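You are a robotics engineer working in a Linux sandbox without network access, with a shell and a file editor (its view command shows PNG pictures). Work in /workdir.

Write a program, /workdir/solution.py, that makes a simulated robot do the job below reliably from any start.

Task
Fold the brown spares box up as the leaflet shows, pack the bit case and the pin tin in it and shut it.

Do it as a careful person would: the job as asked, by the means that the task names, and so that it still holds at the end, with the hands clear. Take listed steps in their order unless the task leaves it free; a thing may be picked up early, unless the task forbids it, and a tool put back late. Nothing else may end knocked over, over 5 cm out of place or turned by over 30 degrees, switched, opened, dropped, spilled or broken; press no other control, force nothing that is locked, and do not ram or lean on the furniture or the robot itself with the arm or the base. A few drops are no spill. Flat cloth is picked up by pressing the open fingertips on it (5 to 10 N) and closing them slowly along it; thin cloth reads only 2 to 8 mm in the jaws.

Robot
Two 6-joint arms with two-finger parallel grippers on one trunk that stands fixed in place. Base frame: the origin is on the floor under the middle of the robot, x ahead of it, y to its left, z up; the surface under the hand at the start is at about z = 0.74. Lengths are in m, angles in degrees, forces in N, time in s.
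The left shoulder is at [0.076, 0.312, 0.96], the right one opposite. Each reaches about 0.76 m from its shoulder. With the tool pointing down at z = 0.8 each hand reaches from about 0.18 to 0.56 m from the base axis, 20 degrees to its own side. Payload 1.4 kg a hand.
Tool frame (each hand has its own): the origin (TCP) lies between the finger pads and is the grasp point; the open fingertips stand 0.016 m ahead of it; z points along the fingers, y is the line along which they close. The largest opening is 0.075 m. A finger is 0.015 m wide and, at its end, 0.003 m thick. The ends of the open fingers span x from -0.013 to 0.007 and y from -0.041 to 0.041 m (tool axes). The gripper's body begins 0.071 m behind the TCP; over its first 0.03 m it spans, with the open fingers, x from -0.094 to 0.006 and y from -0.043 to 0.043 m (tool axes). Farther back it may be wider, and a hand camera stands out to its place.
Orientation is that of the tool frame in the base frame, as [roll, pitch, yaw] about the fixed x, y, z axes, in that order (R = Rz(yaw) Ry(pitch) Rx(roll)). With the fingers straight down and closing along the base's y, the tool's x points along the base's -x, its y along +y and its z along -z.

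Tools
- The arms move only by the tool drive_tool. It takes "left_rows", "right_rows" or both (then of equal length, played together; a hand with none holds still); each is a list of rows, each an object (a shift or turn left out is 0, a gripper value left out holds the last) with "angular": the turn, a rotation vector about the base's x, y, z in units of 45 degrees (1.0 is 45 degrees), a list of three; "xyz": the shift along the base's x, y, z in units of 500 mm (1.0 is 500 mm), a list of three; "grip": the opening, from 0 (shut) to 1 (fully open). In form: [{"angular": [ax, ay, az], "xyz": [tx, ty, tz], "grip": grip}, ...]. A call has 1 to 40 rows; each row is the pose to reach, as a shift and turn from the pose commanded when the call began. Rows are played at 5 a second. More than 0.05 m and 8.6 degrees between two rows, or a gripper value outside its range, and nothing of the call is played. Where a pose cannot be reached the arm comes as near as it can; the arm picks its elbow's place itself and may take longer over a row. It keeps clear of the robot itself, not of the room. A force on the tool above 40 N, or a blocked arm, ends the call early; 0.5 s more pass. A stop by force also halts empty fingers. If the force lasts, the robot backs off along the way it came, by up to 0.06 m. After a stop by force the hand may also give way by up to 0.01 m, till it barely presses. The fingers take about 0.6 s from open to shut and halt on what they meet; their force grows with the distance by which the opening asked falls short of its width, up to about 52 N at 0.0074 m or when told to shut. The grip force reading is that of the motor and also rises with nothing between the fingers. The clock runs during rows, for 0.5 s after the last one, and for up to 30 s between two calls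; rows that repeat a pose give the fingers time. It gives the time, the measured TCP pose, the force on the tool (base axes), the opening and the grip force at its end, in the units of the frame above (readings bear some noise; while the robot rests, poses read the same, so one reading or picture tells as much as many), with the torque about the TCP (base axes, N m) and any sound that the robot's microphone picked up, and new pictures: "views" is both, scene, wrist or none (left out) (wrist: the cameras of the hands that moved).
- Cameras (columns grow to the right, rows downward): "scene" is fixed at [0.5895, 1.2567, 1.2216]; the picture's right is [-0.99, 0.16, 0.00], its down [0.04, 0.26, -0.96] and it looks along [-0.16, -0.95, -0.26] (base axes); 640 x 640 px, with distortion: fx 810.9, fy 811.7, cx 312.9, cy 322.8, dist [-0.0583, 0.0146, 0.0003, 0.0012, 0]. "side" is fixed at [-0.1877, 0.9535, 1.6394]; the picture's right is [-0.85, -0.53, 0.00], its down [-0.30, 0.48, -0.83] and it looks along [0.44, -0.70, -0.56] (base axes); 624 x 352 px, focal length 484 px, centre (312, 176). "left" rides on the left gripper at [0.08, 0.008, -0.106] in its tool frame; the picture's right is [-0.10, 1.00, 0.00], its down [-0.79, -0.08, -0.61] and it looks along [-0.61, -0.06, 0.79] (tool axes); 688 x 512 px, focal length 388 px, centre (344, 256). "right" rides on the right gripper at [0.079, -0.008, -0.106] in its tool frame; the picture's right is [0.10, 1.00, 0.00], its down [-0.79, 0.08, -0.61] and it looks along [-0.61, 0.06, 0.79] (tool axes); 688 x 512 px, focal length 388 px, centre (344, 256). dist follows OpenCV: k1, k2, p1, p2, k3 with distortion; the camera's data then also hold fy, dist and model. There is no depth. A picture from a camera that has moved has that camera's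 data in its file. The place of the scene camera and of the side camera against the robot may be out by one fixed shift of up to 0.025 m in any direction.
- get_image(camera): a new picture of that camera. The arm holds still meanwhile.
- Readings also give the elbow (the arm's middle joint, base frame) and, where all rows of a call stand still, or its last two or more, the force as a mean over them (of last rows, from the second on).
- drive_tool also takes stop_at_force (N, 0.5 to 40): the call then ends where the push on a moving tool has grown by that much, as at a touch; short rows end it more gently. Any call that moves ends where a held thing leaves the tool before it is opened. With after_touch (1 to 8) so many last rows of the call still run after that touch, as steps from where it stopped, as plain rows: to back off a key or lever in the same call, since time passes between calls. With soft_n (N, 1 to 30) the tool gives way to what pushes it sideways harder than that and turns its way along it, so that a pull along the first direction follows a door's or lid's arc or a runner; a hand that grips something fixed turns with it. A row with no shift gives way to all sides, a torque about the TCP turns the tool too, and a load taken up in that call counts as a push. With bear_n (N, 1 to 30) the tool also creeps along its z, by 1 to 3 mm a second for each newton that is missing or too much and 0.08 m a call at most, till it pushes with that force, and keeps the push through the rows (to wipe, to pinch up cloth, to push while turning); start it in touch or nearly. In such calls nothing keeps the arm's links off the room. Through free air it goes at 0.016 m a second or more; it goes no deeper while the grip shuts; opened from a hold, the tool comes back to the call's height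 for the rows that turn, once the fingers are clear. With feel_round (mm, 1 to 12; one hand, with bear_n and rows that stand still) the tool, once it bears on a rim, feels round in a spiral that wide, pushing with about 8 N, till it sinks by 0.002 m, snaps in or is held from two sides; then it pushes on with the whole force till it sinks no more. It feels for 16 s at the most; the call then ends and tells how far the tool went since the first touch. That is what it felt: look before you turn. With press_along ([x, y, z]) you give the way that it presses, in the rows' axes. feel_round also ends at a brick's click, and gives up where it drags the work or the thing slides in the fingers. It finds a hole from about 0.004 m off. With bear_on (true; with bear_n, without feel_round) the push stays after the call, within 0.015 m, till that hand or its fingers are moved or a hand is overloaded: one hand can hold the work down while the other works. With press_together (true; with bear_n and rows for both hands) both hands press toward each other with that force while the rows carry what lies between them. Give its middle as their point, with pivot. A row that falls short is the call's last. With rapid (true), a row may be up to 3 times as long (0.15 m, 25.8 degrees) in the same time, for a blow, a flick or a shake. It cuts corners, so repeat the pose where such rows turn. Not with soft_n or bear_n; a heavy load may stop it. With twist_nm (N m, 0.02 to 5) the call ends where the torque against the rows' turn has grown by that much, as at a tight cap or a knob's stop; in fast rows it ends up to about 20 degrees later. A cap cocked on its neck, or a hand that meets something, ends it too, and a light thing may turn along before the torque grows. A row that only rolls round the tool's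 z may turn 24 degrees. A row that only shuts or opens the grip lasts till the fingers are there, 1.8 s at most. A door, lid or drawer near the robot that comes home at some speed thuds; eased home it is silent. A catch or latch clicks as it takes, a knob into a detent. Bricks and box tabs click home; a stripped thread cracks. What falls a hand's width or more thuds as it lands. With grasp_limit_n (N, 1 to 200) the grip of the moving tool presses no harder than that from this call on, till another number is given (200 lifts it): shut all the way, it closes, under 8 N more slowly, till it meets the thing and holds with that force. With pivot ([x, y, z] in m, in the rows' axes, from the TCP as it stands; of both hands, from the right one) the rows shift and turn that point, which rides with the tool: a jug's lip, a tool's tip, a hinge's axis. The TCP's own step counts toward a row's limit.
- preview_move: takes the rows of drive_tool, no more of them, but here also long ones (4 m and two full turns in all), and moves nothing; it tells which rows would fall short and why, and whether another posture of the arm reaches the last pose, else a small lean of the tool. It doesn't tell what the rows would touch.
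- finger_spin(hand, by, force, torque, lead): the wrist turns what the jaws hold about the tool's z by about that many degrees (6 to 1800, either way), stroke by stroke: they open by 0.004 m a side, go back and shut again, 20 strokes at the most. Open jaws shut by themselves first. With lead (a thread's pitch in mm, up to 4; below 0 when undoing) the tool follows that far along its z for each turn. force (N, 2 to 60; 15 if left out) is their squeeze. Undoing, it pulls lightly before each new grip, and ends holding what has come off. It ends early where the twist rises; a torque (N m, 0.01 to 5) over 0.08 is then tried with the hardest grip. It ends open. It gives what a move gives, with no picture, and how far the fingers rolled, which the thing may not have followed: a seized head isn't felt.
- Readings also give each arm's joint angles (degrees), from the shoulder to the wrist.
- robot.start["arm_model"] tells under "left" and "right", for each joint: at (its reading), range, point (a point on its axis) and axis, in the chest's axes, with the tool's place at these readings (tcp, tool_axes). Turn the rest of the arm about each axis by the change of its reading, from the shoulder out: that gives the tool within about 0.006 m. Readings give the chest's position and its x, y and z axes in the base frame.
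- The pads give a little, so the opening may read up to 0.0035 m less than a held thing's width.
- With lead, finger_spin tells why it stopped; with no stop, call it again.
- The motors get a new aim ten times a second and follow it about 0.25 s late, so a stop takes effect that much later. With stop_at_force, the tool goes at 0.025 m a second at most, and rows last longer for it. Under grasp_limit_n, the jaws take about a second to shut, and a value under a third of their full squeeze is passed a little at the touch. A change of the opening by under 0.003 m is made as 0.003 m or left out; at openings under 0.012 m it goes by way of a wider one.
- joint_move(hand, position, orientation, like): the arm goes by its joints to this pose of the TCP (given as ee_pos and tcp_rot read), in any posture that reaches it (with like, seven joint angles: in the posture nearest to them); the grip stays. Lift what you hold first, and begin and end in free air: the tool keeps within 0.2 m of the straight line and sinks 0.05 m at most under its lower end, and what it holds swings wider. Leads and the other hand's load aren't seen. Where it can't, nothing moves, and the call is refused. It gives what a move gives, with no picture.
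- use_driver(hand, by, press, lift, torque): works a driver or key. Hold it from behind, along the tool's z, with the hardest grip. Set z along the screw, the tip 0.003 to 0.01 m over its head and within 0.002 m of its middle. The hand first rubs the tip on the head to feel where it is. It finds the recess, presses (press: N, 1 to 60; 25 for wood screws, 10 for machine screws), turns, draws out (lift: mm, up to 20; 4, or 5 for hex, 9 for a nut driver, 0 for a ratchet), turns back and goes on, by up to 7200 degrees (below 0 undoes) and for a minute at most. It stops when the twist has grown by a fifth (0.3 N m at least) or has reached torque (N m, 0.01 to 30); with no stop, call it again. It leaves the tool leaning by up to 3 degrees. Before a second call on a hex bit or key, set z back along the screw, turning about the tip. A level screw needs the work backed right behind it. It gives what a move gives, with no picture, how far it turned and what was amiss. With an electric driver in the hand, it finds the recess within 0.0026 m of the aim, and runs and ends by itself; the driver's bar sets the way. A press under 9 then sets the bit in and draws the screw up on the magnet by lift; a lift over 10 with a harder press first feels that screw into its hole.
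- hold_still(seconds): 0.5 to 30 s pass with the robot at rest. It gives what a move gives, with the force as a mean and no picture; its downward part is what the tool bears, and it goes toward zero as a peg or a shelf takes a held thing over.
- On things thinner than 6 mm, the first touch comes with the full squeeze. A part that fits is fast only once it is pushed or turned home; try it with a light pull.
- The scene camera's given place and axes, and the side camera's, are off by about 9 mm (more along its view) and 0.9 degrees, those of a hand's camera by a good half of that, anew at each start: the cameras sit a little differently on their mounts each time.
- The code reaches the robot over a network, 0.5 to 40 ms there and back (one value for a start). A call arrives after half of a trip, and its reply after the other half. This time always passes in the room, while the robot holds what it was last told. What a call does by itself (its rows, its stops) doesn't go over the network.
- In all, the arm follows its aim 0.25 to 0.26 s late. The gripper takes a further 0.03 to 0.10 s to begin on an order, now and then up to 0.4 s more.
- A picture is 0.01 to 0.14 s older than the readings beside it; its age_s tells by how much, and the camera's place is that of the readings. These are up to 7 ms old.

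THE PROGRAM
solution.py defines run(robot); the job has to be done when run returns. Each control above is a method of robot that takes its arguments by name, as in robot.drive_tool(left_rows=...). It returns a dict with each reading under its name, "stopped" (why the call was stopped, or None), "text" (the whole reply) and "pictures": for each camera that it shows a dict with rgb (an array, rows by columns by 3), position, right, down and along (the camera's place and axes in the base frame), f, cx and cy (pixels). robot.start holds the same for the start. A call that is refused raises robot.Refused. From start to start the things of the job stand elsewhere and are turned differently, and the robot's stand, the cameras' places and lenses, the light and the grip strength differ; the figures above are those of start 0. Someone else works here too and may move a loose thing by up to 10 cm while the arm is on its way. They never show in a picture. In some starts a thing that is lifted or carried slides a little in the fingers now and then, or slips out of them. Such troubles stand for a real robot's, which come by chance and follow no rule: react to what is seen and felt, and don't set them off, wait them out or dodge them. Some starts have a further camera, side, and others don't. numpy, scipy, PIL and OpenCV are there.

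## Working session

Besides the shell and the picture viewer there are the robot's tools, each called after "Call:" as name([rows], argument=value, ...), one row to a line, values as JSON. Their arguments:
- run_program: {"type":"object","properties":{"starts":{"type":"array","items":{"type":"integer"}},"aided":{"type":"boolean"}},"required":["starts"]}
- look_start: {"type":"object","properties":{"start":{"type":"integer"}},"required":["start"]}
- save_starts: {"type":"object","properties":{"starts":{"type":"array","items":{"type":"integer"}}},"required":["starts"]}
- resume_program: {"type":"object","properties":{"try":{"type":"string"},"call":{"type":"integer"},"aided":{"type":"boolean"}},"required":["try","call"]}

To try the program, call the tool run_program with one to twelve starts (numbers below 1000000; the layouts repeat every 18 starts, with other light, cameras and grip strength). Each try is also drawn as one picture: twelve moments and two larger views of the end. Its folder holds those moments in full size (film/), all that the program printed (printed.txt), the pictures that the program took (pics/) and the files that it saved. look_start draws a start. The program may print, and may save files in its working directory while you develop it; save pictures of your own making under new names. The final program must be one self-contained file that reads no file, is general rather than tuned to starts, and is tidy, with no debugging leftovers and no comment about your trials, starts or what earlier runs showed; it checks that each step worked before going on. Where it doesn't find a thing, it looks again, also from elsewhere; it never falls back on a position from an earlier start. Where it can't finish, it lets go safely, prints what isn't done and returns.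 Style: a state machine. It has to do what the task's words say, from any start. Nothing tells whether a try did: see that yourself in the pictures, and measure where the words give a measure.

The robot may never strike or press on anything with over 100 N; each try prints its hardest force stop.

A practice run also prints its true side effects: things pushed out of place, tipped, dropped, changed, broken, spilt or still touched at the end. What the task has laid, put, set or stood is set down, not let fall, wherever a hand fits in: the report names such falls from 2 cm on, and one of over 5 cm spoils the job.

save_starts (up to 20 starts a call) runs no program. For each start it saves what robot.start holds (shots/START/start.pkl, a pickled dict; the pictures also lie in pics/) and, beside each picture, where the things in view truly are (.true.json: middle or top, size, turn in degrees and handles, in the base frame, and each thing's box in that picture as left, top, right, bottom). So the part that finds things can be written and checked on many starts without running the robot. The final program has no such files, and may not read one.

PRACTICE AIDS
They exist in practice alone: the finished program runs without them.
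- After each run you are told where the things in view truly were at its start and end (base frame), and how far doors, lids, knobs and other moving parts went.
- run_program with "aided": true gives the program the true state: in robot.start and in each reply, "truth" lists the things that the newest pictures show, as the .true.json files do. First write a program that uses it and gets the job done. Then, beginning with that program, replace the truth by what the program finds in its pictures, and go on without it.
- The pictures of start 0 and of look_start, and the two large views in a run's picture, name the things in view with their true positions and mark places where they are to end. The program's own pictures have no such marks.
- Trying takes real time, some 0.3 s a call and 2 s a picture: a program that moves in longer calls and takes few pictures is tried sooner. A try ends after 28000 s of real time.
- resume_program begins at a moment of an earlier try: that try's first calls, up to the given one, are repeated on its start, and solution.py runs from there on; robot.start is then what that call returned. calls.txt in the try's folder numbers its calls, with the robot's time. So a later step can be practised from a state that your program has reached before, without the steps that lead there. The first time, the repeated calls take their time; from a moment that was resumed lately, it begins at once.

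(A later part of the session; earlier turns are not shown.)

```bash
cd /workdir; ls; ls dev; wc -l dev/*.py; cat dev/e.py
```

```text
dev
pics
runs
shots
solution.py
start0
__pycache__
b.sh
calfit.py
collect.py
d.py
dry.py
e.py
flat.py
kin.py
lib0.py
mont.py
off.py
p1_math.py
p2_arm.py
p3_box.py
steps.py
top.py
x_rig.py
z.py
   44 dev/calfit.py
   34 dev/collect.py
    4 dev/d.py
   31 dev/dry.py
    6 dev/e.py
   53 dev/flat.py
   39 dev/kin.py
   28 dev/lib0.py
   14 dev/mont.py
    5 dev/off.py
   99 dev/p1_math.py
  100 dev/p2_arm.py
   47 dev/p3_box.py
  194 dev/steps.py
   31 dev/top.py
  125 dev/x_rig.py
    5 dev/z.py
  859 total
def run(robot,g=None):
    g=g or G.load(robot,'/workdir/runs/054_start1/state216.pkl'); g.pic('scene'); g.locate()
    g.play({h:[g.park(h)] for h in SIDES},speed=.2,log=False); g.pic('scene')
    pack(g,'right','bit case',-36); g.play({'right':[g.park('right')]},speed=.2,log=False)
    pack(g,'left','pin tin',38); g.play({'left':[g.park('left')]},speed=.2,log=False); g.show('scene'); g.locate(); g.save()
    side_forks(g); g.show('left','right','scene'); g.save()
```

```bash
cd /workdir; cat dev/p1_math.py dev/p2_arm.py dev/p3_box.py
```

```text
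import cv2
import numpy as np
from scipy.ndimage import map_coordinates
from scipy.optimize import least_squares
from scipy.spatial.transform import Rotation

MM = 1e-3
SIDES = {"left": 1, "right": -1}


# ---------------------------------------------------------------- geometry

def unit(v):
    v = np.asarray(v, float)
    return v / np.linalg.norm(v)


def expm(v):
    """Rotation matrix of a rotation vector."""
    x, y, z = v
    t = (x * x + y * y + z * z) ** 0.5
    if t < 1e-12:
        return np.eye(3)
    k = np.array([[0, -z, y], [z, 0, -x], [-y, x, 0]]) / t
    return np.eye(3) + np.sin(t) * k + (1 - np.cos(t)) * k @ k


def logm(r):
    return Rotation.from_matrix(r).as_rotvec()


def turn(axis, degrees):
    return expm(unit(axis) * np.radians(degrees))


def pose(r=None, p=(0, 0, 0)):
    t = np.eye(4)
    if r is not None:
        t[:3, :3] = r
    t[:3, 3] = p
    return t


def inv(t):
    return pose(t[:3, :3].T, -t[:3, :3].T @ t[:3, 3])


def apply(t, points):
    return np.asarray(points, float) @ t[:3, :3].T + t[:3, 3]


def twist(x):
    return pose(expm(x[3:6]), x[:3])


def about(point, axis, degrees):
    """The motion that turns space about a line."""
    r = turn(axis, degrees)
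    return pose(r, point - r @ point)


def blend(a, b, s):
    r = expm(s * logm(b[:3, :3] @ a[:3, :3].T)) @ a[:3, :3]
    return pose(r, a[:3, 3] + s * (b[:3, 3] - a[:3, 3]))


def gap(a, b):
    """Distance (m) and angle (degrees) between two poses."""
    return (np.linalg.norm(a[:3, 3] - b[:3, 3]),
            np.degrees(np.linalg.norm(logm(a[:3, :3] @ b[:3, :3].T))))


def squared(m):
    u, _, v = np.linalg.svd(m)
    return u @ v


def flat_pose(x, y, yaw, z):
    return pose(expm((0, 0, yaw)), (x, y, z))


def yaw_of(t):
    return np.arctan2(t[1, 0], t[0, 0])


def wrap(degrees):
    return (degrees + 180) % 360 - 180


X, Y, Z = np.eye(3)
DOWN = np.diag([-1.0, 1.0, -1.0])


def grip_frame(heading, lean=0.0, toward=0.0):
    """Tool orientation: fingers down, the camera looking along `heading`,
    then leant so that the tips point `lean` degrees to the bearing `toward`."""
    axis = np.cross(turn(Z, toward) @ X, Z)
    return turn(axis, lean) @ turn(Z, heading) @ DOWN


# ---------------------------------------------------------------- arms

JOINTS = [0, 1, 3, 4, 5, 6]
MAX_OPENING = 0.075
JOINT_STIFFNESS = np.array([80.0, 80.0, 80.0, 10.0, 10.0, 10.0])


class Arm:
    """One arm: its kinematics, its calibration and the pose last commanded.
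    `read` poses are those of the motors, `true` poses are calibrated."""

    def __init__(self, start, side):
        self.side, self.sign = side, SIDES[side]
        model, chest = start["arm_model"][side], np.array(start["chest position"])
        self.q0 = np.radians(np.array(model["at"])[JOINTS])
        self.limits = np.radians(np.array(model["range"])[JOINTS])
        self.points = np.array(model["point"])[JOINTS] + chest
        self.axes = np.array([unit(a) for a in np.array(model["axis"])[JOINTS]])
        self.tool0 = pose(squared(np.array(model["tool_axes"]).T), model["tcp"] + chest)
        self.offsets = np.zeros(6)
        self.mount_error = np.zeros(6)
        self.take(start)
        self.mount = inv(self.read) @ camera_pose(start["pictures"][side])
        self.command = self.read
        self.grip = self.opening

    def take(self, reply):
        key = self.side + "_"
        rot = Rotation.from_euler("xyz", reply[key + "tcp_rot"], degrees=True)
        self.read = pose(rot.as_matrix(), reply[key + "ee_pos"])
        self.q = np.radians(np.array(reply[key + "joint angles"])[JOINTS])
        self.force = np.array(reply[key + "force"])
        self.opening = reply[key + "grip_width"]

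    def chain(self, q):
        """Tool pose, joint axes and joint points for joint angles q."""
        r, p, axes, points = np.eye(3), np.zeros(3), [], []
        for axis, point, angle in zip(self.axes, self.points, q - self.q0):
            axes.append(r @ axis)
            points.append(r @ point + p)
            step = expm(axis * angle)
            p = p + r @ (point - step @ point)
            r = r @ step
        return pose(r, p) @ self.tool0, np.array(axes), np.array(points)

    def fk(self, q):
        return self.chain(q)[0]

    def ik(self, target, q=None):
        """Joint angles and their margin to the limits (degrees; < 0: out of reach)."""
        if q is None:
            away = target[:2, 3] - self.points[0, :2]
            q = [-self.sign * np.arctan2(away[1], away[0]), 0.6, 1.0, 1.0, 1.57, 0.0]
        q, weight = np.array(q, float), np.array([1, 1, 1, 0.2, 0.2, 0.2])
        for _ in range(25):
            t, axes, points = self.chain(q)
            error = np.r_[target[:3, 3] - t[:3, 3], logm(target[:3, :3] @ t[:3, :3].T)]
            if np.abs(error).max() < 2e-5:
                q[5] = np.radians(wrap(np.degrees(q[5])))
                return q, np.degrees(min((q - self.limits[:, 0]).min(), (self.limits[:, 1] - q).min()))
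            jac = np.vstack([np.cross(axes, t[:3, 3] - points).T, axes.T]) * weight[:, None]
            step = np.linalg.solve(jac.T @ jac + 1e-6 * np.eye(6), jac.T @ (error * weight))
            q += step * min(1, 0.5 / np.abs(step).max())
        return q, -90.0

    def to_true(self, read):
        return self.fk(self.ik(read, self.q)[0] + self.offsets)

    def to_read(self, true, q=None):
        """The pose to command, the joint angles and their margin, for a true pose."""
        q = self.ik(true, q)[0]
        read = self.fk(q - self.offsets)
        slack = np.minimum(q - self.offsets - self.limits[:, 0], self.limits[:, 1] - q + self.offsets)
        return read, q, np.degrees(slack.min()) if gap(self.fk(q), true)[0] < MM else -90.0

    def loaded(self, q, force, point):
        """The pose to command so that the tool, at joint angles q, pushes with
        `force` at its `point`."""
        t, axes, points = self.chain(q)
        torque = (np.cross(apply(t, point) - points, force) * axes).sum(1)
        return self.fk(q - self.offsets + torque / JOINT_STIFFNESS)

    @property
    def tool(self):
        return self.to_true(self.read)

    @property
    def aim(self):
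        return self.to_true(self.command)

    @property
    def eye(self):
        return self.mount @ twist(self.mount_error)


def camera_pose(picture):
    axes = np.array([picture["right"], picture["down"], picture["along"]]).T
    return pose(squared(axes), picture["position"])



# ---------------------------------------------------------------- the box
# Box frame: u toward the lid, v to the left, z up from the table; mm on the flat blank.

CARD = 3.0


def mirrored(half):
    return half + [(u, -v) for u, v in half[::-1]]


def blank():
    """Panel name -> (parent, point on the crease, axis of the crease, outline)."""
    panels = {
        "base": (None, None, None, mirrored([(-61.5, 91.5), (61.5, 91.5)])),
        "front": ("base", (-61.5, 0), Y, mirrored([(-104.6, 93.2), (-61.5, 93.2)])),
        "top": ("front", (-104.6, 0), Y, mirrored([(-111.3, 89.0), (-104.6, 89.4)])),
        "inner": ("top", (-111.3, 0), Y, mirrored([(-152.4, 33), (-155.4, 35), (-155.4, 66), (-152.4, 68),
                                                   (-152.4, 86.3), (-111.3, 89.0)])),
        "back": ("base", (61.5, 0), -Y, mirrored([(61.5, 91.8), (104.5, 91.8)])),
        "lid": ("back", (104.5, 0), -Y, mirrored([(104.5, 87.3), (218, 87.6)])),
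        "flap": ("lid", (218, 0), -Y, mirrored([(218, 82.5), (253.1, 70.6)])),
    }
    for side, e in SIDES.items():
        for name, parent, point, axis, outline in (
                (" side", "base", (0, 91.5), e * X, [(-58.2, 91.5), (-58.2, 135), (58.2, 135), (58.2, 91.5)]),
                (" front ear", side + " side", (-58.2, 0), Y,
                 [(-58.2, 95.1), (-114, 95.1), (-114, 123), (-93.8, 133.1), (-58.2, 133.1)]),
                (" back ear", side + " side", (58.2, 0), -Y,
                 [(58.2, 133), (89, 133), (108.9, 122.9), (108.9, 95), (58.2, 95)]),
                (" wing", "lid", (0, 87), e * X, [(110.6, 87), (112.6, 94.4), (118, 102.2), (129.4, 111.6),
                                                  (149.2, 122.3), (197.8, 122.3), (211.3, 87)])):
            panels[side + name] = (parent, (point[0], e * point[1]), axis, [(u, e * v) for u, v in outline][::e])
    return panels


PANELS = blank()
CREASES = [name for name in PANELS if name != "base"]


def panel_pose(name, angles):
    """The motion (m) that takes a panel from the flat blank to where the creases put it."""
    parent, point, axis, _ = PANELS[name]
    if parent is None:
        return np.eye(4)
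    return panel_pose(parent, angles) @ about(np.r_[point, CARD / 2] * MM, axis, angles.get(name, 0))
```

```bash
cd /workdir; cat dev/x_rig.py; cat dev/b.sh; cat dev/z.py
```

```text
import pickle, os, sys
np.set_printoptions(linewidth=200,suppress=True,precision=1)
sys.path.insert(0,'/workdir/dev')
TIP=np.array([-0.002,0,0.016])
class Halt(Exception): pass
class G:
    def __init__(s,robot):
        s.robot=robot; s.arms={h:Arm(robot.start,h) for h in SIDES}; s.last=robot.start; s.n=0; s.truth={}; s.tr(robot.start)
    def tr(s,o):
        for t in o.get('truth') or []: s.truth[t['name'].replace('brown spares box','B')]=t
    def take(s,o):
        s.last=o; s.n+=1; s.tr(o)
        for a in s.arms.values(): a.take(o)
    def save(s):
        r=s.robot; s.robot=None; s.last=None; pickle.dump({**s.__dict__,'arms':{h:a.__dict__ for h,a in s.arms.items()}},open(f'state{s.n}.pkl','wb')); s.robot=r; print('saved',s.n)
    @staticmethod
    def load(robot,f):
        s=G.__new__(G); s.__dict__=pickle.load(open(f,'rb')); s.robot=robot
        for h,d in list(s.arms.items()): a=Arm.__new__(Arm); a.__dict__=d; s.arms[h]=a
        return s
    def play(s,paths,speed=0.1,spin=35,hold=1,log=True,**k):
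        """paths: side -> list of true pose or (pose, opening[, force in box axes])"""
        n=max(len(p) for p in paths.values()); seq={h:[] for h in paths}
        cur={h:(getattr(s.arms[h],'goal',None) or (s.arms[h].aim,s.arms[h].grip,np.zeros(3))) for h in paths}
        for i in range(n):
            nxt={}
            for h,p in paths.items():
                w=p[min(i,len(p)-1)]; w=w if isinstance(w,tuple) else (w,None)
                nxt[h]=(cur[h][0] if w[0] is None else w[0],cur[h][1] if w[1] is None else w[1],s.B[:3,:3]@w[2] if len(w)>2 else np.zeros(3))
            m=1
            for h in paths:
                d,a=gap(cur[h][0],nxt[h][0]); m=max(m,int(np.ceil(max(d/speed*5,a/spin*5,abs(cur[h][1]-nxt[h][1])/0.025,np.linalg.norm(cur[h][2]-nxt[h][2])/2.5)-1e-6)))
            for h in paths: seq[h]+=[(blend(cur[h][0],nxt[h][0],(j+1)/m),*[cur[h][e]+(nxt[h][e]-cur[h][e])*(j+1)/m for e in(1,2)]) for j in range(m)]
            cur=nxt
        for h in paths:
            a=s.arms[h]; q=a.q; out=[]; mm=99; a.goal=cur[h]
            for T,g,F in seq[h]:
                c,q,m=a.to_read(T,q); a.lead=np.clip(getattr(a,'lead',0)+2*(q-getattr(a,'lastq',q)),-.004,.004); a.lastq=q; out.append((a.loaded(q+a.lead,F,TIP+s.off.get(h,0)),g)); mm=min(mm,m)
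            if mm<1: print('  !! margin',h,round(mm,1),np.degrees(q))
            seq[h]=out+[out[-1]]*hold
        N=len(next(iter(seq.values())))
        for i in range(0,N,40):
            rows={}
            for h in paths:
                c0=s.arms[h].command
                rows[h+'_rows']=[dict(xyz=list((c[:3,3]-c0[:3,3])/0.5),angular=list(np.degrees(logm(c[:3,:3]@c0[:3,:3].T))/45),grip=float(np.clip(g/MAX_OPENING,0,1))) for c,g in seq[h][i:i+40]]
            o=s.robot.drive_tool(**rows,**k); s.take(o)
            for h in paths:
                a=s.arms[h]; a.command,a.grip=seq[h][i:i+40][-1]
                if o['stopped'] or 'out of reach' in o['text']: a.command=a.read; a.goal=None; a.grip=a.opening; a.lead=a.lead*0
            extra=[l for l in o['text'].split('\n') if not l.startswith(('t:','left_','right_','chest','head p','left joints allow','right joints allow','stops so far','stopped in'))]
            if extra or o['stopped']: print('  >>',o['stopped'],extra)
            if 'held thing' in (o['stopped'] or ''): break
            if o['stopped'] or 'out of reach' in o['text']: s.show(*paths); raise Halt()
        if log:
            for h in paths:
                a=s.arms[h]; print(f'#{s.n}',h[0],'tips',*[apply(inv(s.B)@a.tool,TIP+[0,e*a.opening/2,0])*1000 for e in((-1,1) if a.opening>.006 else (0,))],'F',np.round(s.B[:3,:3].T@a.force).astype(int),'w',round(a.opening*1000,1),'gf',round(o[h+'_gripper_force']),*(['dq',np.round((a.ik(a.read,a.q)[0]-a.ik(a.command,a.q)[0])*1e3).astype(int),'lead',np.round(a.lead*1e3).astype(int)] if s.dq else []),s.state())
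        return o
    def pic(s,h):
        o=s.robot.get_image(camera=h); s.n+=1; s.tr(o); return o['pictures'][h]
    def show(s,*cams):
        for c in cams: s.pic(c)
        print('   ',s.state(True))
    off={}
    dq=False
    fine=False
    seen={}
    def state(s,full=False):
        b=s.truth['B']; T=flat_pose(*b['centre'][:2],np.radians(b['yaw']+90),b['centre'][2]); T[:3,3]+=[.0083,-.0036,-.001]; d=inv(s.B)@T
        o=' '.join(''.join(w[0] for w in k[2:].split())+('=%.1f' if s.fine else '=%.0f')%t['now'] for k,t in sorted(s.truth.items()) if abs(t.get('now',0))>=2 and (round(t['now'])!=s.seen.get(k) or full))
        s.seen={k:round(t.get('now',0)) for k,t in s.truth.items()}
        if np.abs(d[:3,3]).max()>.0022 or abs(yaw_of(d))>.01 or b['tilt']: o+=' box %s %.0f t%s'%(np.round(d[:3,3]*1000),np.degrees(yaw_of(d)),b['tilt'])
        return o
    def at(s,tip,heading,lean=0,toward=0,off=(0,0,0)):
        R=grip_frame(heading,lean,toward); return s.B@pose(R,np.array(tip)*MM-R@(TIP+np.array(off)*MM))
    def jm(s,h,T):
        a=s.arms[h]; c=a.to_read(T)[0]
        o=s.robot.joint_move(hand=h,position=list(c[:3,3]),orientation=list(Rotation.from_matrix(c[:3,:3]).as_euler('xyz',degrees=True))); s.take(o); a.command=c
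    def park(s,h): return pose(grip_frame(0,15),[0.22,SIDES[h]*0.40,0.98])
    def calibrate(s):
        import flat
        b=s.truth['B']; B=flat_pose(*b['centre'][:2],np.radians(b['yaw']+90),0.743); s.B=B.copy(); s.B[2,3]=0.74
        P,N,I=flat.samples(sp=2); obs=[]; rng=np.random.default_rng(0)
        s.play({h:[s.park(h)] for h in SIDES},speed=0.2,log=False)
        for h,a in s.arms.items():
            V=[]
            for roll in (-100,-70,-35,0,35,70,100,0):
                for _ in range(500):
                    tgt=apply(B,[rng.uniform(-.03,.08),0,0]); head=np.degrees(np.arctan2(tgt[1]-a.sign*.3,tgt[0]-.06))
                    R=turn(Z,head)@turn(Y,-rng.uniform(0,30))@turn(X,rng.uniform(-25,25))@turn(Z,roll*a.sign)@DOWN
                    cam=tgt-R@[-.38,0,.92]*rng.uniform(.2,.3); p=cam-R@[.08,0,-.106]
                    if p[2]>0.8 and cam[2]>0.86 and p[1]*a.sign>-.08 and p[0]>.24 and a.ik(pose(R,p))[1]>3: V.append(pose(R,p)); break
            for T in V:
                s.play({h:[T]},speed=0.2,hold=2,log=False); p=s.pic(h)
                r=flat.fit(p,inv(camera_pose(p))@B,P,N,ret=True)
                if r is None or (abs(r[4])<1).mean()<0.85: print('bad view'); continue
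                obs.append((h,a.ik(camera_pose(p)@inv(a.mount),a.q)[0],r[0]))
            s.play({h:[s.park(h)]},speed=0.2,log=False)
        def res(x):
            out=[]; Bx=B@flat_pose(*x[:3],0)
            for h,q,M in obs:
                a=s.arms[h]; y=x[3:].reshape(2,12)[int(h=='right')]
                E=M@inv(Bx)@a.fk(q+y[6:])@a.mount@twist(y[:6]); w=logm(E[:3,:3])
                out+=[(E[:3,3]+np.cross(w,[0,0,.15]))/5e-4,w/np.radians(.15)]
            return np.r_[np.concatenate(out),x[:3]/[.01,.01,.03],x[3:]/np.tile([.004]*3+[.007]*3+[.01]*3+[.035]*3,2)]
        r=least_squares(res,np.zeros(27),x_scale=.01,max_nfev=8); x=r.x
        print('cal rms',r.fun[:6*len(obs)].std().round(2),x[:3]*1000)
        for a,y in zip(s.arms.values(),x[3:].reshape(2,12)): a.mount_error,a.offsets=y[:6],y[6:]; print(y[:3]*1000,np.degrees(y[3:]))
        s.B=s.B@flat_pose(*x[:3],0)
    def ang(s,n): return s.truth['B '+n]['now']
    def locate(s):
        b=s.truth['B']; yaw=np.radians(b['yaw']+90)
        s.B=flat_pose(*b['centre'][:2],yaw,0.74); s.B[:2,3]+=[.0083,-.0036]
    def hold(s,h,u,v,f=18,**k):
        e=SIDES[h]; return lambda z,F=None:(s.at((u,v,z),-e*k.get('head',25),k.get('lean',22),-e*k.get('to',65)),0,(0,0,0) if F is None else F)
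    def side(s,h,u,v,z,lean=35,to=80,head=0):
        e=SIDES[h]; return s.at((u,e*v,z),head*e,lean,-e*to)
    def wait(s,t): s.take(s.robot.hold_still(seconds=t)); print('  wait',t,s.state())
    NAMES={'front':'front wall','top':'wall top','inner':'inner wall','back':'back wall','flap':'lid flap','left wing':'left lid wing','right wing':'right lid wing'}
    def angles(s): return {n:s.truth.get('B '+s.NAMES.get(n,n),{}).get('now',0) for n in CREASES}
    def on(s,name,p,**a):
        A=s.angles(); A.update({k.replace('_',' '):v for k,v in a.items()}); T=panel_pose(name,A); return apply(T,np.array(p)*MM)/MM,T[:3,2]
    def lift(s,*hs,by=.07):
        s.play({h:[s.arms[h].goal[0],pose(p=(0,0,.01))@s.arms[h].goal[0],pose(p=(0,0,by))@s.arms[h].goal[0]] for h in hs},speed=.12,log=False)
cd /workdir/dev; cat p1_math.py p2_arm.py p3_box.py x_rig.py steps.py e.py z.py > /workdir/solution.py

_run=run
def run(robot):
    try: _run(robot)
    except Halt: print('HALT')
```

```bash
cd /workdir; cat dev/steps.py
```

```text
OTHER={'left':'right','right':'left'}
def move_item(g,h,name,to,yaw_to=0):
    t=g.truth[name]; c=np.array(t['centre'][:2])+[.0083,-.0036]; yaw=(t['yaw']+90)%180-90
    def T(p,yaw,z): R=grip_frame(yaw,8,yaw); return pose(R,np.r_[p,.74+z]-R@TIP)
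    g.play({h:[(T(c,yaw,.08),.07),T(c,yaw,.004)]},speed=.2,spin=40,log=False)
    g.play({h:[(None,.03)]},grasp_limit_n=25,hold=4)
    g.play({h:[T(c,yaw,.05),T(to,yaw_to,.05),T(to,yaw_to,.004)]},speed=.15,hold=2)
    g.play({h:[(None,.07),T(to,yaw_to,.09)]},grasp_limit_n=200,log=False)
def drag(g,goal,f=6):
    def P(h,B,z): 
        e=SIDES[h]; R=grip_frame(-e*15,15,-e*50); return pose(R,apply(B,[0,e*.112,z])-R@TIP)
    g.play({h:[(P(h,g.B,.07),0),P(h,g.B,.015)] for h in SIDES},speed=.2,log=False)
    g.play({h:[P(h,g.B,.003),(P(h,g.B,.003),0,(0,0,-f))] for h in SIDES},speed=.05)
    d=[apply(goal,[0,e*.112,0])-apply(g.B,[0,e*.112,0]) for e in (1,-1)]
    g.play({h:[(P(h,goal,.003),0,g.B[:3,:3].T@(unit(x)*f*.5)+[0,0,-f])] for h,x in zip(SIDES,d)},speed=.05)
    g.play({h:[P(h,goal,.003),P(h,goal,.06)] for h in SIDES},speed=.1,log=False)
def pinch_lift(g,h,top=24,press=22,grip=15):
    e=SIDES[h]; vi=66; F=(0,0,-press)
    def P(vi,z,th,w):
        R=turn(X,e*th)@grip_frame(0,max(0,th-10)*.6-1,0); off=np.array([.003,-e*w/2*MM,0]); g.off={h:off}
        return g.B@pose(R,np.array([0,e*vi,z])*MM-R@(TIP+off))
    g.play({h:[(P(vi-2,70,-2,75),.075),P(vi-2,15,-4,75)]},speed=.15,log=False)
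    g.play({h:[P(vi-2,4,-4,75),(P(vi-2,3,-4,75),.075,F)]},speed=.05)
    g.play({h:[(P(vi,3,-4,68),.05,F)]*2+[(P(vi,3,th,68),.05,F) for th in np.arange(-4,-.9,.5)]},speed=.05,grasp_limit_n=grip,hold=0)
    w0=g.arms[h].opening*1000; d0=w0-43.5; path=[]
    for a in np.arange(4,60,4):
        d=np.array([d0+43.5*np.cos(np.radians(a)),43.5*np.sin(np.radians(a))-1.5]); w=np.hypot(*d); th=np.degrees(np.arctan2(d[1],d[0]))
        if th>top: break
        path.append((P(vi,3,th,w),.05,F)); last=th
    g.play({h:path},speed=.08,spin=25,hold=3)
    g.play({h:[(P(vi,3,last,75),.075,F),P(vi,3,last,75),P(vi,10,last,75),P(vi,50,10,75)]},speed=.1,grasp_limit_n=200); g.off={}
def fold_side(g,h,wait=4):
    o=OTHER[h]; e=SIDES[h]; H=g.hold(o,0,e*5); L=lambda v,z:g.side(h,0,v,z)
    g.play({h:[(g.side(h,0,130,70,15),0),L(152,25)],o:[H(80),H(20)]},speed=.2,log=False)
    g.play({o:[H(3),H(3,(0,0,-18))],h:[L(145,12),L(138,2.5)]},speed=.06)
    def arc(a,r=30,f=5):
        a=np.radians(a); return (L(91.5+r*np.cos(a)+3*np.sin(a),1.5+r*np.sin(a)-3*np.cos(a)),0,(0,-e*f*np.sin(a),f*np.cos(a)))
    g.play({h:[L(131,3),arc(12,38,1)]+[arc(a,max(30,40-a/5),min(5,a/8)) for a in range(20,136,8)]+[arc(138)]},speed=.05,hold=5*wait)
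    g.play({h:[arc(a,f=0) for a in range(135,55,-15)]+[L(120,60)]},speed=.1)

def fold_ear(g,h,end,wait=3):
    e=SIDES[h]; k={'front':-1,'back':1}[end]; name=f'{h} {end} ear'
    def P(a,f=0,dz=0,r=36):
        p,n=g.on(name,(k*(58.2+r),e*108,-7),**{name:a})
        if k>0: return (g.at(p+[0,0,dz],e*45,12,-e*45),0,n*f)
        t=np.clip(a/135,0,1); return (g.at(p+[0,0,dz],-e*(110+15*t),30-18*t,-e*(105-60*t)),0,n*f)
    a0=-35 if k<0 else -25
    g.play({h:[P(a0,dz=60),P(a0)]},speed=.15,log=False)
    g.play({h:[P(a,3*(a>0)) for a in list(range(a0,136,12))+[138]]},speed=.07,hold=5*wait)
    g.play({h:[P(a) for a in range(135,44,-15)]+[P(45,dz=60)]},speed=.12)
def press(g,h,u,v,f=18,**k):
    H=g.hold(h,u,v,**k); g.play({h:[H(80),H(15)]},speed=.2,log=False); g.play({h:[H(3),H(3,(0,0,-f))]},speed=.06,log=False)
def sweep(g,h,k,r=54,top=90,wait=4,edge=89):
    e=SIDES[h]; o=OTHER[h]; v=edge-13
    off=np.array([0,e*.0375,0]); g.off={h:off}
    def arc(a,v=v,f=1,r0=r):
        r=r0+max(0,a-30)*.2
        t=np.radians(a); F=f*.0046*(min(a,15)+.35*max(0,a-15))/r*1000; rho=-k*a/3.5
        c=np.array((k*(61.5+r*np.cos(t)),e*v,1.5+r*np.sin(t))); p=c+turn(Y,rho)@[k*10*np.sin(t*.7),0,-8]; p[2]=max(p[2],5)
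        R=turn(Y,rho)@turn(X,-e*60)@grip_frame(0,-14 if k<0 else 0)
        return (g.B@pose(R,p*MM-R@(TIP+off)),.075,(-k*F*np.sin(t),-e*f*a/30,F*np.cos(t)))
    a=arc(0,edge+25,0)[0]
    th=g.ang(o+' side'); p,n=g.on(o+' side',(0,-e*107,1.5))
    R=turn(X,e*(90-th))@grip_frame(0,5,0); T=g.B@pose(R,p*MM-R@TIP)
    up=lambda T,z:pose(p=(0,0,z))@T
    g.play({h:[(up(a,.07),.075),up(a,.01)],o:[(up(T,.06),.03),T]},speed=.15,log=False)
    M=g.B@about(np.array([253 if k<0 else -62,0,0])*MM,Y,5 if k<0 else -10)@about(p*MM,X,e*18)@inv(g.B)
    g.play({o:[(T,0)]*3+[M@T],h:[a]},speed=.05,spin=15,grasp_limit_n=200)
    g.play({h:[arc(0,f=0)]},speed=.06); g.pic(h)
    g.play({o:[up(T,.005)]},speed=.04,spin=15)
    g.play({o:[(None,.03),up(T,.06)]},speed=.08); g.pic(h)
    press(g,o,5,-e*50,24,lean=28)
    g.play({h:[arc(a) for a in np.linspace(15,60,6)]},speed=.06)
    g.play({h:[arc(a) for a in np.linspace(65,top,5)]},speed=.06,hold=5*wait); g.pic(h)
    g.play({h:[arc(a,f=0) for a in range(81,53,-9)]+[arc(54,140,0)]},speed=.1); g.lift(h); g.off={}
def roll(g,v=36,d=24,out=22):
    def P(th,phi,lean,F,w=None,gap=0):
        p,n=g.on('inner',(-111.3-d,v,-gap-3*max(0,np.cos(np.radians(phi)))),front=th,top=phi/2,inner=phi/2)
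        l=np.radians(lean)
        if w is None: w=(p[0]+63.5)/np.cos(l)
        R=turn(Y,-lean)@grip_frame(-90,out,-90); g.off={'left':np.array([.003,0,0])}
        return (g.B@pose(R,p*MM-R@(TIP+[.003,w/2*MM,0])),w*MM,(F[0],0,F[1]))
    th=g.ang('front wall'); a=P(th-4,0,19,(0,0),0,12)
    g.play({'left':[(pose(p=(-.01,0,.06))@a[0],0),a]},speed=.12)
    g.play({'left':[P(t,0,24,((t-th)/(88-th)*2.4,0),0) for t in np.linspace(th,88,6)]},speed=.06)
    g.play({'left':[P(88,f,24,(2.8,-f/14),min(50,f*2)) for f in range(10,51,10)]},speed=.06)
    g.play({'left':[P(88,f,22,(3,-f/12),50) for f in range(60,91,10)]},speed=.06)
    def Q(z,w,lean,fz,fu=0):
        R=turn(Y,-lean)@grip_frame(-90,out,-90)
        return (g.B@pose(R,np.array([-64,v,z])*MM-R@(TIP+[.003,-w/2*MM,0])),w*MM,(fu,0,-fz))
    g.play({'left':[Q(28,40,15,8,2),Q(24,36,8,6,1),Q(20,33,3,4)]},speed=.04)
def clamp(g,h,u=15,f=12):
    e=SIDES[h]
    def P(th):
        p,n=g.on(h+' side',(u,e*107,1.5),**{h+' side':th}); R=turn(X,-e*(90-th))@grip_frame(0,3,0); return g.B@pose(R,p*MM-R@TIP)
    T=P(g.ang(h+' side')); up=lambda T,z:pose(p=(0,0,z))@T
    g.play({h:[(up(T,.07),.03),T]},speed=.15,log=False)
    g.play({h:[(T,0)]*3+[(T,0,(0,0,-f)),(P(88),0,(0,0,-f))]},speed=.05,spin=20)
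def unclamp(g,h):
    g.play({h:[(None,0),(None,.03)]},log=False); g.lift(h)
def slide(g,h,goal):
    T=g.arms[h].goal[0]; g.play({h:[T,goal@inv(g.B)@T]},speed=.06,spin=15,hold=2)

def latch(g,v=36,out=22):
    def Q(z,w,lean,fz,fu=0):
        R=turn(Y,-lean)@grip_frame(-90,out,-90)
        return (g.B@pose(R,np.array([-64,v,z])*MM-R@(TIP+[.003,-w/2*MM,0])),w*MM,(fu,0,-fz))
    g.play({'left':[Q(17,26,0,3),Q(15,22,0,2)]},speed=.01,hold=1,log=False)
    g.play({'left':[(Q(13,10,0,4)[0],0,(0,0,-2))]},speed=.01,hold=5,grasp_limit_n=200)
    unclamp(g,'right')
    H=g.hold('right',-52,-52,lean=30,to=85,head=15)
    g.play({'right':[H(90),H(55)]},speed=.1,log=False); g.play({'right':[H(48),H(47,(0,0,-18))]},speed=.05)
    for w in (8,3,8,3,7):
        o=g.play({'left':[(None,w*MM,(0,0,-8))]},hold=6)
        if 'click' in o['text']: break
    else: raise Halt()
    g.play({'left':[(None,w*MM),(None,.03)]},log=False); g.off={}; g.lift('left','right',by=.06)
def up(T,z): return pose(p=(0,0,z))@T
def grab(g,h,v=50,lean=35):
    e=SIDES[h]; T=g.at((-58.3,e*v,24),-e*90,lean,-e*90)
    g.play({h:[(up(T,.06),.035),T]},speed=.12,log=False)
    g.play({h:[(None,0)]},hold=3,grasp_limit_n=200); g.held=inv(g.B)@T
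def spring(a,L=186): return .0046*L/186*(min(a,15)+.35*max(0,a-15))
def back_up(g,h='left',r=105,top=115,wait=3,v=108):
    e=SIDES[h]; o=OTHER[h]; off=np.array([0,e*.0375,0]); g.off={h:off}
    def arc(a,v=v,f=1):
        l=min(a/4,15)+max(0,a-105); b=a-l; t=np.radians(a); F=f*spring(b)/r*1000 if a<=105 else f*spring(l)/(r-43)*1000; rho=-a/3.5
        c=g.on('lid',(61.5+r,e*v,1.5),back=b,lid=l)[0]; p=c+turn(Y,rho)@[10*np.sin(t*.7),0,-8]; p[2]=max(p[2],6)
        R=turn(Y,rho)@turn(X,-e*60)@grip_frame(0,10)
        return (g.B@pose(R,p*MM-R@(TIP+off)),.075,(-F*np.sin(t),-e*f*a/60,F*np.cos(t)))
    a=arc(0,v+35,0)[0]; T=g.B@g.held
    M=g.B@about(np.array([-63,0,0])*MM,Y,-9)@g.held
    g.play({h:[(up(a,.07),.075),up(a,.01)],o:[M]},speed=.15,spin=30)
    g.play({h:[up(a,.005),up(arc(0,f=0)[0],.005)]},speed=.06); g.pic(h)
    g.play({o:[(T,0,(0,0,-12))],h:[arc(15)]},speed=.04,spin=15)
    g.play({h:[arc(a) for a in np.linspace(20,60,5)]},speed=.08)
    g.play({h:[arc(a) for a in np.linspace(70,top,6)]},speed=.08,hold=5*wait); g.pic(h)
    g.play({h:[arc(a,f=0) for a in range(top-10,55,-10)]+[arc(55,160,0)]},speed=.1); g.lift(h); g.off={}
def slide(g,h,goal):
    g.play({h:[(g.B@g.held,0,(0,0,-1)),(goal@g.held,0,(0,0,-1))]},speed=.06,spin=15,hold=2); g.B=goal
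def tilted(B,t): return B@about(np.array([-63,0,0])*MM,Y,-t)
def wing_grip(h,obl=45,s=70,r=20):
    e=SIDES[h]; o=np.radians(obl); z=np.array([-np.cos(o),-e*np.sin(o),0]); x=np.array([-np.sin(o),e*np.cos(o),0]); R=np.c_[x,np.cross(z,x),z]
    return pose(R,np.array([104.5+s,e*(87+r),1.5])*MM-R@TIP)
def flap_grip(h,obl=25,v=40,r=14):
    e=SIDES[h]; o=np.radians(obl); z=np.array([-np.cos(o),-e*np.sin(o),0]); x=np.array([-np.sin(o),e*np.cos(o),0]); R=np.c_[x,np.cross(z,x),z]
    return pose(R,np.array([218+r,e*v,1.5])*MM-R@TIP)
def back(T,d): return T@pose(p=(0,0,-d))
def W(g,h,th,b,l,t=0): return tilted(g.B,t)@panel_pose(h+' wing',{'back':b,'lid':l,h+' wing':th})@wing_grip(h)
def take_wing(g,h,b,l,tilt=0):
    T=W(g,h,0,b,l,tilt); paths={}
    if tilt: T[:3,:3]=W(g,h,0,b,l+8,tilt)[:3,:3]; paths[OTHER[h]]=[(tilted(g.B,tilt)@g.held,0,(0,0,-3))]
    g.play({**paths,h:[(pose(p=g.B[:3,1]*SIDES[h]*.04)@T,.05)]},speed=.15,spin=40); g.pic(h)
    g.play({h:[T]},speed=.08); g.play({h:[(None,0)]},hold=3)
def crease_lid(g,h,b,top=84):
    def L(l,f=1):
        F=f*spring(l,175)/.043; return (W(g,h,0,b,l),0,(F*np.sin(np.radians(b)),0,-F*np.cos(np.radians(b))))
    g.play({h:[L(30)],OTHER[h]:[(g.B@g.held,0,(-2,0,-12))]},speed=.08,spin=25)
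    g.play({h:[L(a) for a in (45,60,75,top)]},speed=.08,spin=25,hold=15); g.pic('scene'); print(g.state(True))
    g.play({h:[L(70,.6),L(55,.2),L(44,0)]},speed=.08,spin=25)
def twist_wing(g,h,b,l,top=138,end=84,wait=4):
    g.play({h:[W(g,h,th,b,l) for th in np.linspace(10,top,12)]},speed=.1,spin=40,hold=5*wait); g.pic('scene'); print(g.state(True))
    g.play({h:[W(g,h,th,b,l) for th in np.linspace(top,end,6)]},speed=.1,spin=40)
def leave_wing(g,h,b,l):
    T=W(g,h,84,b,l); g.play({h:[T,(None,.025),back(T,.06)]},speed=.1)
def twist_flap(g,h,b,l,top=112,wait=4,end=163,obl=15):
    G_=flap_grip(h,obl)
    def P(th):
        m=np.clip(end-20-b-l-th*.8,end-b-l-top,0)/2; return g.B@panel_pose('flap',{'back':b+m,'lid':l+m,'flap':th})@G_
    g.play({h:[(up(P(0),.04),.05)]},speed=.15,spin=40); g.pic(h)
    g.play({h:[P(0)]},speed=.08); g.play({h:[(None,0)]},hold=3)
    g.play({h:[P(th) for th in np.linspace(10,top,12)]},speed=.1,spin=40,hold=5*wait); g.pic('scene'); print(g.state(True))
    g.play({h:[P(th) for th in np.linspace(top,62,6)]},speed=.1,spin=40)
    g.play({h:[(None,.03),back(P(62),.05)]},speed=.1)
def release(g,h):
    g.play({h:[(g.B@g.held,0),(None,.035)]},log=False); g.lift(h)
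def pack(g,h,name,v):
    e=SIDES[h]; t=g.truth[name]; c=np.array(t['centre'][:2])+[.0083,-.0036]; rad=np.degrees(np.arctan2(c[1]-e*.3,c[0]-.06)); yaw=(t['yaw']-rad+e*20+90)%180-90+rad-e*20
    def T(p,yaw,z): R=grip_frame(yaw,6,yaw); return pose(R,np.r_[p,.74+z]-R@TIP)
    to=apply(g.B,[.002,v*MM,0])[:2]; y2=np.degrees(yaw_of(g.B))-e*90
    g.play({h:[(T(c,yaw,.09),.07),T(c,yaw,.004)]},speed=.2,spin=40,log=False)
    g.play({h:[(None,.03)]},grasp_limit_n=25,hold=4); w=g.arms[h].opening
    g.play({h:[T(c,yaw,.075),T(to,y2,.075)]},speed=.15,hold=2)
    g.play({h:[T(to,y2,.007)]},speed=.08,hold=2)
    g.play({h:[(None,w+.009),(None,w+.009),T(to,y2,.09)]},grasp_limit_n=200,log=False)
def split(T): b=np.interp(T,[87,127,135,145,155,165,180],[44,67,74,81,86,88,89]); return {'back':b,'lid':T-b}
def side_forks(g,end=152,w=45,s=92,lam=45):
    def P(h,T,dv,f=1,gap=0):
        e=SIDES[h]; A=split(T); M=panel_pose('lid',A); n=M[:3,2]; p=apply(M,np.array([104.5+s,e*(87.5+dv-w*np.cos(np.radians(lam))),-gap])*MM)
        R=turn(X,-e*lam)@grip_frame(0,5,0); F=f*n*max(0,T-87)*.0022/.11/2+[0,-e*3*np.clip(1-dv/3,0,1)*f,0]
        return (g.B@pose(R,p-R@(TIP+[.006,-e*w/2*MM,0])),w*MM,F)
    g.play({h:[(pose(p=g.B[:3,1]*e*.05)@P(h,87,12,0,15)[0],w*MM),P(h,87,12,0,15)] for h,e in SIDES.items()},speed=.15,spin=40)
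    for a in ((90,100,110),(118,124),(130,136),(144,end)):
        g.play({h:[P(h,T,np.interp(T,[100,120],[10,0])) for T in a] for h in SIDES},speed=.05,hold=2)
```

Call:
resume_program(try="054_start1", call=216, aided=true)

```text
start 1: the program ran to its end; ended at 546 s after 24 calls; force stops 0; side effects: spares right dust is still touched; spares left dust is still touched; picture: runs/055_start1/film.png
truly, at the start (base frame, m): brown spares box middle [0.407, -0.049, 0.741], turned -94.0 degrees; bit case middle [0.448, -0.266, 0.749], turned -175.0 degrees; brown spares box inside top [0.409, -0.049, 0.743], turned -94.0 degrees; pin tin middle [0.47, 0.129, 0.749], turned 23.0 degrees; brown spares box right front ear middle [0.315, -0.157, 0.741], turned to -0.0 degrees (shut 90.0, open 0.0); brown spares box right side middle [0.4, -0.162, 0.741], turned to 0.0 degrees (shut 90.0, open 0.0); brown spares box right back ear middle [0.482, -0.167, 0.741], turned to 0.0 degrees (shut 90.0, open 0.0); brown spares box front wall middle [0.324, -0.044, 0.741], turned to -0.0 degrees (shut 90.0, open 0.0); brown spares box wall top middle [0.299, -0.042, 0.741], turned to -0.0 degrees (shut 90.0, open 0.0); brown spares box inner wall middle [0.275, -0.041, 0.741], turned to 0.0 degrees (shut 90.0, open 0.0); brown spares box back wall middle [0.49, -0.055, 0.741], turned to -0.0 degrees (shut 90.0, open 0.0); brown spares box right lid wing middle [0.564, -0.162, 0.741], turned to 0.0 degrees (shut 90.0, open 0.0); brown spares box left front ear middle [0.329, 0.069, 0.741], turned to -0.0 degrees (shut 90.0, open 0.0); brown spares box lid middle [0.568, -0.06, 0.741], turned to -0.0 degrees (shut 90.0, open 0.0); brown spares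 box left side middle [0.414, 0.064, 0.741], turned to 0.0 degrees (shut 90.0, open 0.0); box leaflet middle [0.533, -0.546, 0.873], turned -94.0 degrees
truly, at the end (base frame, m): brown spares box middle [0.322, 0.083, 0.741], turned -78.0 degrees; bit case middle [0.321, 0.031, 0.752], turned -84.0 degrees; brown spares box inside top [0.324, 0.083, 0.743], turned -78.0 degrees; pin tin middle [0.305, 0.108, 0.752], turned -80.0 degrees; brown spares box right lid wing middle [0.343, 0.0, 0.796], turned to 95.1 degrees (shut 90.0, open 0.0); brown spares box left lid wing middle [0.308, 0.168, 0.796], turned to 94.7 degrees (shut 90.0, open 0.0); brown spares box right side middle [0.341, -0.007, 0.763], turned to 88.6 degrees (shut 90.0, open 0.0); brown spares box left side middle [0.303, 0.173, 0.763], turned to 88.6 degrees (shut 90.0, open 0.0); brown spares box right back ear middle [0.393, 0.029, 0.763], turned to 89.2 degrees (shut 90.0, open 0.0); brown spares box lid middle [0.335, 0.086, 0.809], turned to 67.7 degrees (shut 90.0, open 0.0); brown spares box left back ear middle [0.365, 0.161, 0.763], turned to 89.2 degrees (shut 90.0, open 0.0); brown spares box right front ear middle [0.278, 0.007, 0.764], turned to 89.5 degrees (shut 90.0, open 0.0); brown spares box left front ear middle [0.251, 0.134, 0.764], turned to 89.5 degrees (shut 90.0, open 0.0); brown spares box lid flap middle [0.271, 0.072, 0.823], turned to 61.6 degrees (shut 90.0, open 0.0); brown spares box wall top middle [0.265, 0.071, 0.785], turned to 77.4 degrees (shut 90.0, open 0.0); brown spares box back wall middle [0.383, 0.096, 0.763], turned to 86.6 degrees (shut 90.0, open 0.0)
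truly, parts that move: brown spares box right front ear turns from 90 (shut) to 0 (open) degrees: -0 at the start, -0 to 89.9 on the way, 89.5 at the end; brown spares box right side turns from 90 (shut) to 0 (open) degrees: 0 at the start, 0 to 88.7 on the way, 88.6 at the end; brown spares box right back ear turns from 90 (shut) to 0 (open) degrees: 0 at the start, 0 to 89.2 on the way, 89.2 at the end; brown spares box front wall turns from 90 (shut) to 0 (open) degrees: -0 at the start, -0 to 90.5 on the way, 89.5 at the end; brown spares box wall top turns from 90 (shut) to 0 (open) degrees: -0 at the start, -0 to 80.4 on the way, 77.4 at the end; brown spares box inner wall turns from 90 (shut) to 0 (open) degrees: 0 at the start, 0 to 101.9 on the way, 101.4 at the end; brown spares box back wall turns from 90 (shut) to 0 (open) degrees: -0 at the start, -0 to 86.6 on the way, 86.6 at the end; brown spares box right lid wing turns from 90 (shut) to 0 (open) degrees: 0 at the start, 0 to 136.6 on the way, 95.1 at the end
#221 r tips [  57.8 -383.8    2.6] [  61.9 -338.1    2.4] F [1 0 1] w 45.8 gf 21 
#222 r tips [ 22.7 -36.1  72.8] [-23.1 -36.3  73.1] F [-1 -1 -1] w 45.8 gf 21 bw=43 rbe=84 box [ 6. 12.  0.] 7 t0
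#223 r tips [ 23.5 -34.3   7.8] [-22.3 -34.5   7.9] F [-1 -1  2] w 45.8 gf 21  box [ 6. 11.  0.] 7 t0
#227 l tips [  3.3 233.4   3.8] [ 10.4 274.1   3.9] F [-2  0  2] w 41.3 gf 26  box [ 6. 11.  0.] 7 t0
#228 l tips [-20.6  38.   74. ] [20.3 38.  73.7] F [ 0  1 -1] w 40.9 gf 25 bw=42 lf=62 box [13.  6.  0.] 2 t0
#229 l tips [-20.3  37.3  16.5] [20.6 37.2 16.3] F [-1  2  8] w 40.9 gf 25  box [13.  6.  0.] 2 t0
    bw=42 fw=90 iw=101 lbe=85 lfe=90 llw=78 ls=89 l=43 lf=62 rbe=84 rfe=90 rlw=79 rs=89 wt=77 box [13.  6.  0.] 2 t0
saved 232
#233 l tips [119.5  67.8 122.2] [119.5  98.9  90.8] F [1 0 0] w 44.1 gf 0 
#233 r tips [119.6 -99.1  92.4] [119.6 -66.8 124.9] F [-1  0  0] w 45.8 gf 0 
#234 l tips [ 59.6  61.2 123.4] [59.5 92.3 92.2] F [ 1  0 -1] w 44.1 gf 0 bw=59 lbe=86 l=54 rbe=86
#234 r tips [ 59.6 -93.2  90.3] [ 60.1 -60.7 122.6] F [1 0 0] w 45.8 gf 0 
#235 l tips [ 33.4  56.  117.2] [33.3 87.  85.9] F [0 1 0] w 44.1 gf 0 bw=70 lbe=88 llw=93 l=58 rbe=88 rlw=92 box [-3. -0.  0.] -0 t0
#235 r tips [ 34.8 -87.1  83.9] [ 34.7 -54.7 116.2] F [ 3 -2  0] w 45.8 gf 0  box [-3. -0.  0.] -0 t0
#236 l tips [ 12.5  55.4 108.1] [12.5 86.5 76.8] F [0 2 0] w 44.1 gf 1 bw=77 llw=94 l=61 rlw=93 box [-10.  -1.   0.] -0 t0
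#236 r tips [ 15.  -86.9  75.3] [ 14.6 -54.6 107.8] F [ 2 -2  0] w 45.8 gf 1  box [-10.  -1.   0.] -0 t0
#237 l tips [-8.9 54.8 89.6] [-8.6 85.9 58.3] F [1 2 1] w 44.1 gf 1 bw=87 lbe=89 llw=95 l=68 rbe=89 rlw=95 box [-16.  -2.   0.] -0 t0
#237 r tips [ -7.6 -86.6  56.6] [ -8.1 -54.3  89.2] F [ 1 -2 -2] w 45.8 gf 0  box [-16.  -2.   0.] -0 t0
    bw=87 fw=90 iw=101 lbe=89 lfe=90 llw=95 ls=89 l=68 lf=62 rbe=89 rfe=90 rlw=95 rs=89 wt=77 box [-16.  -2.   0.] -0 t0
saved 240
```

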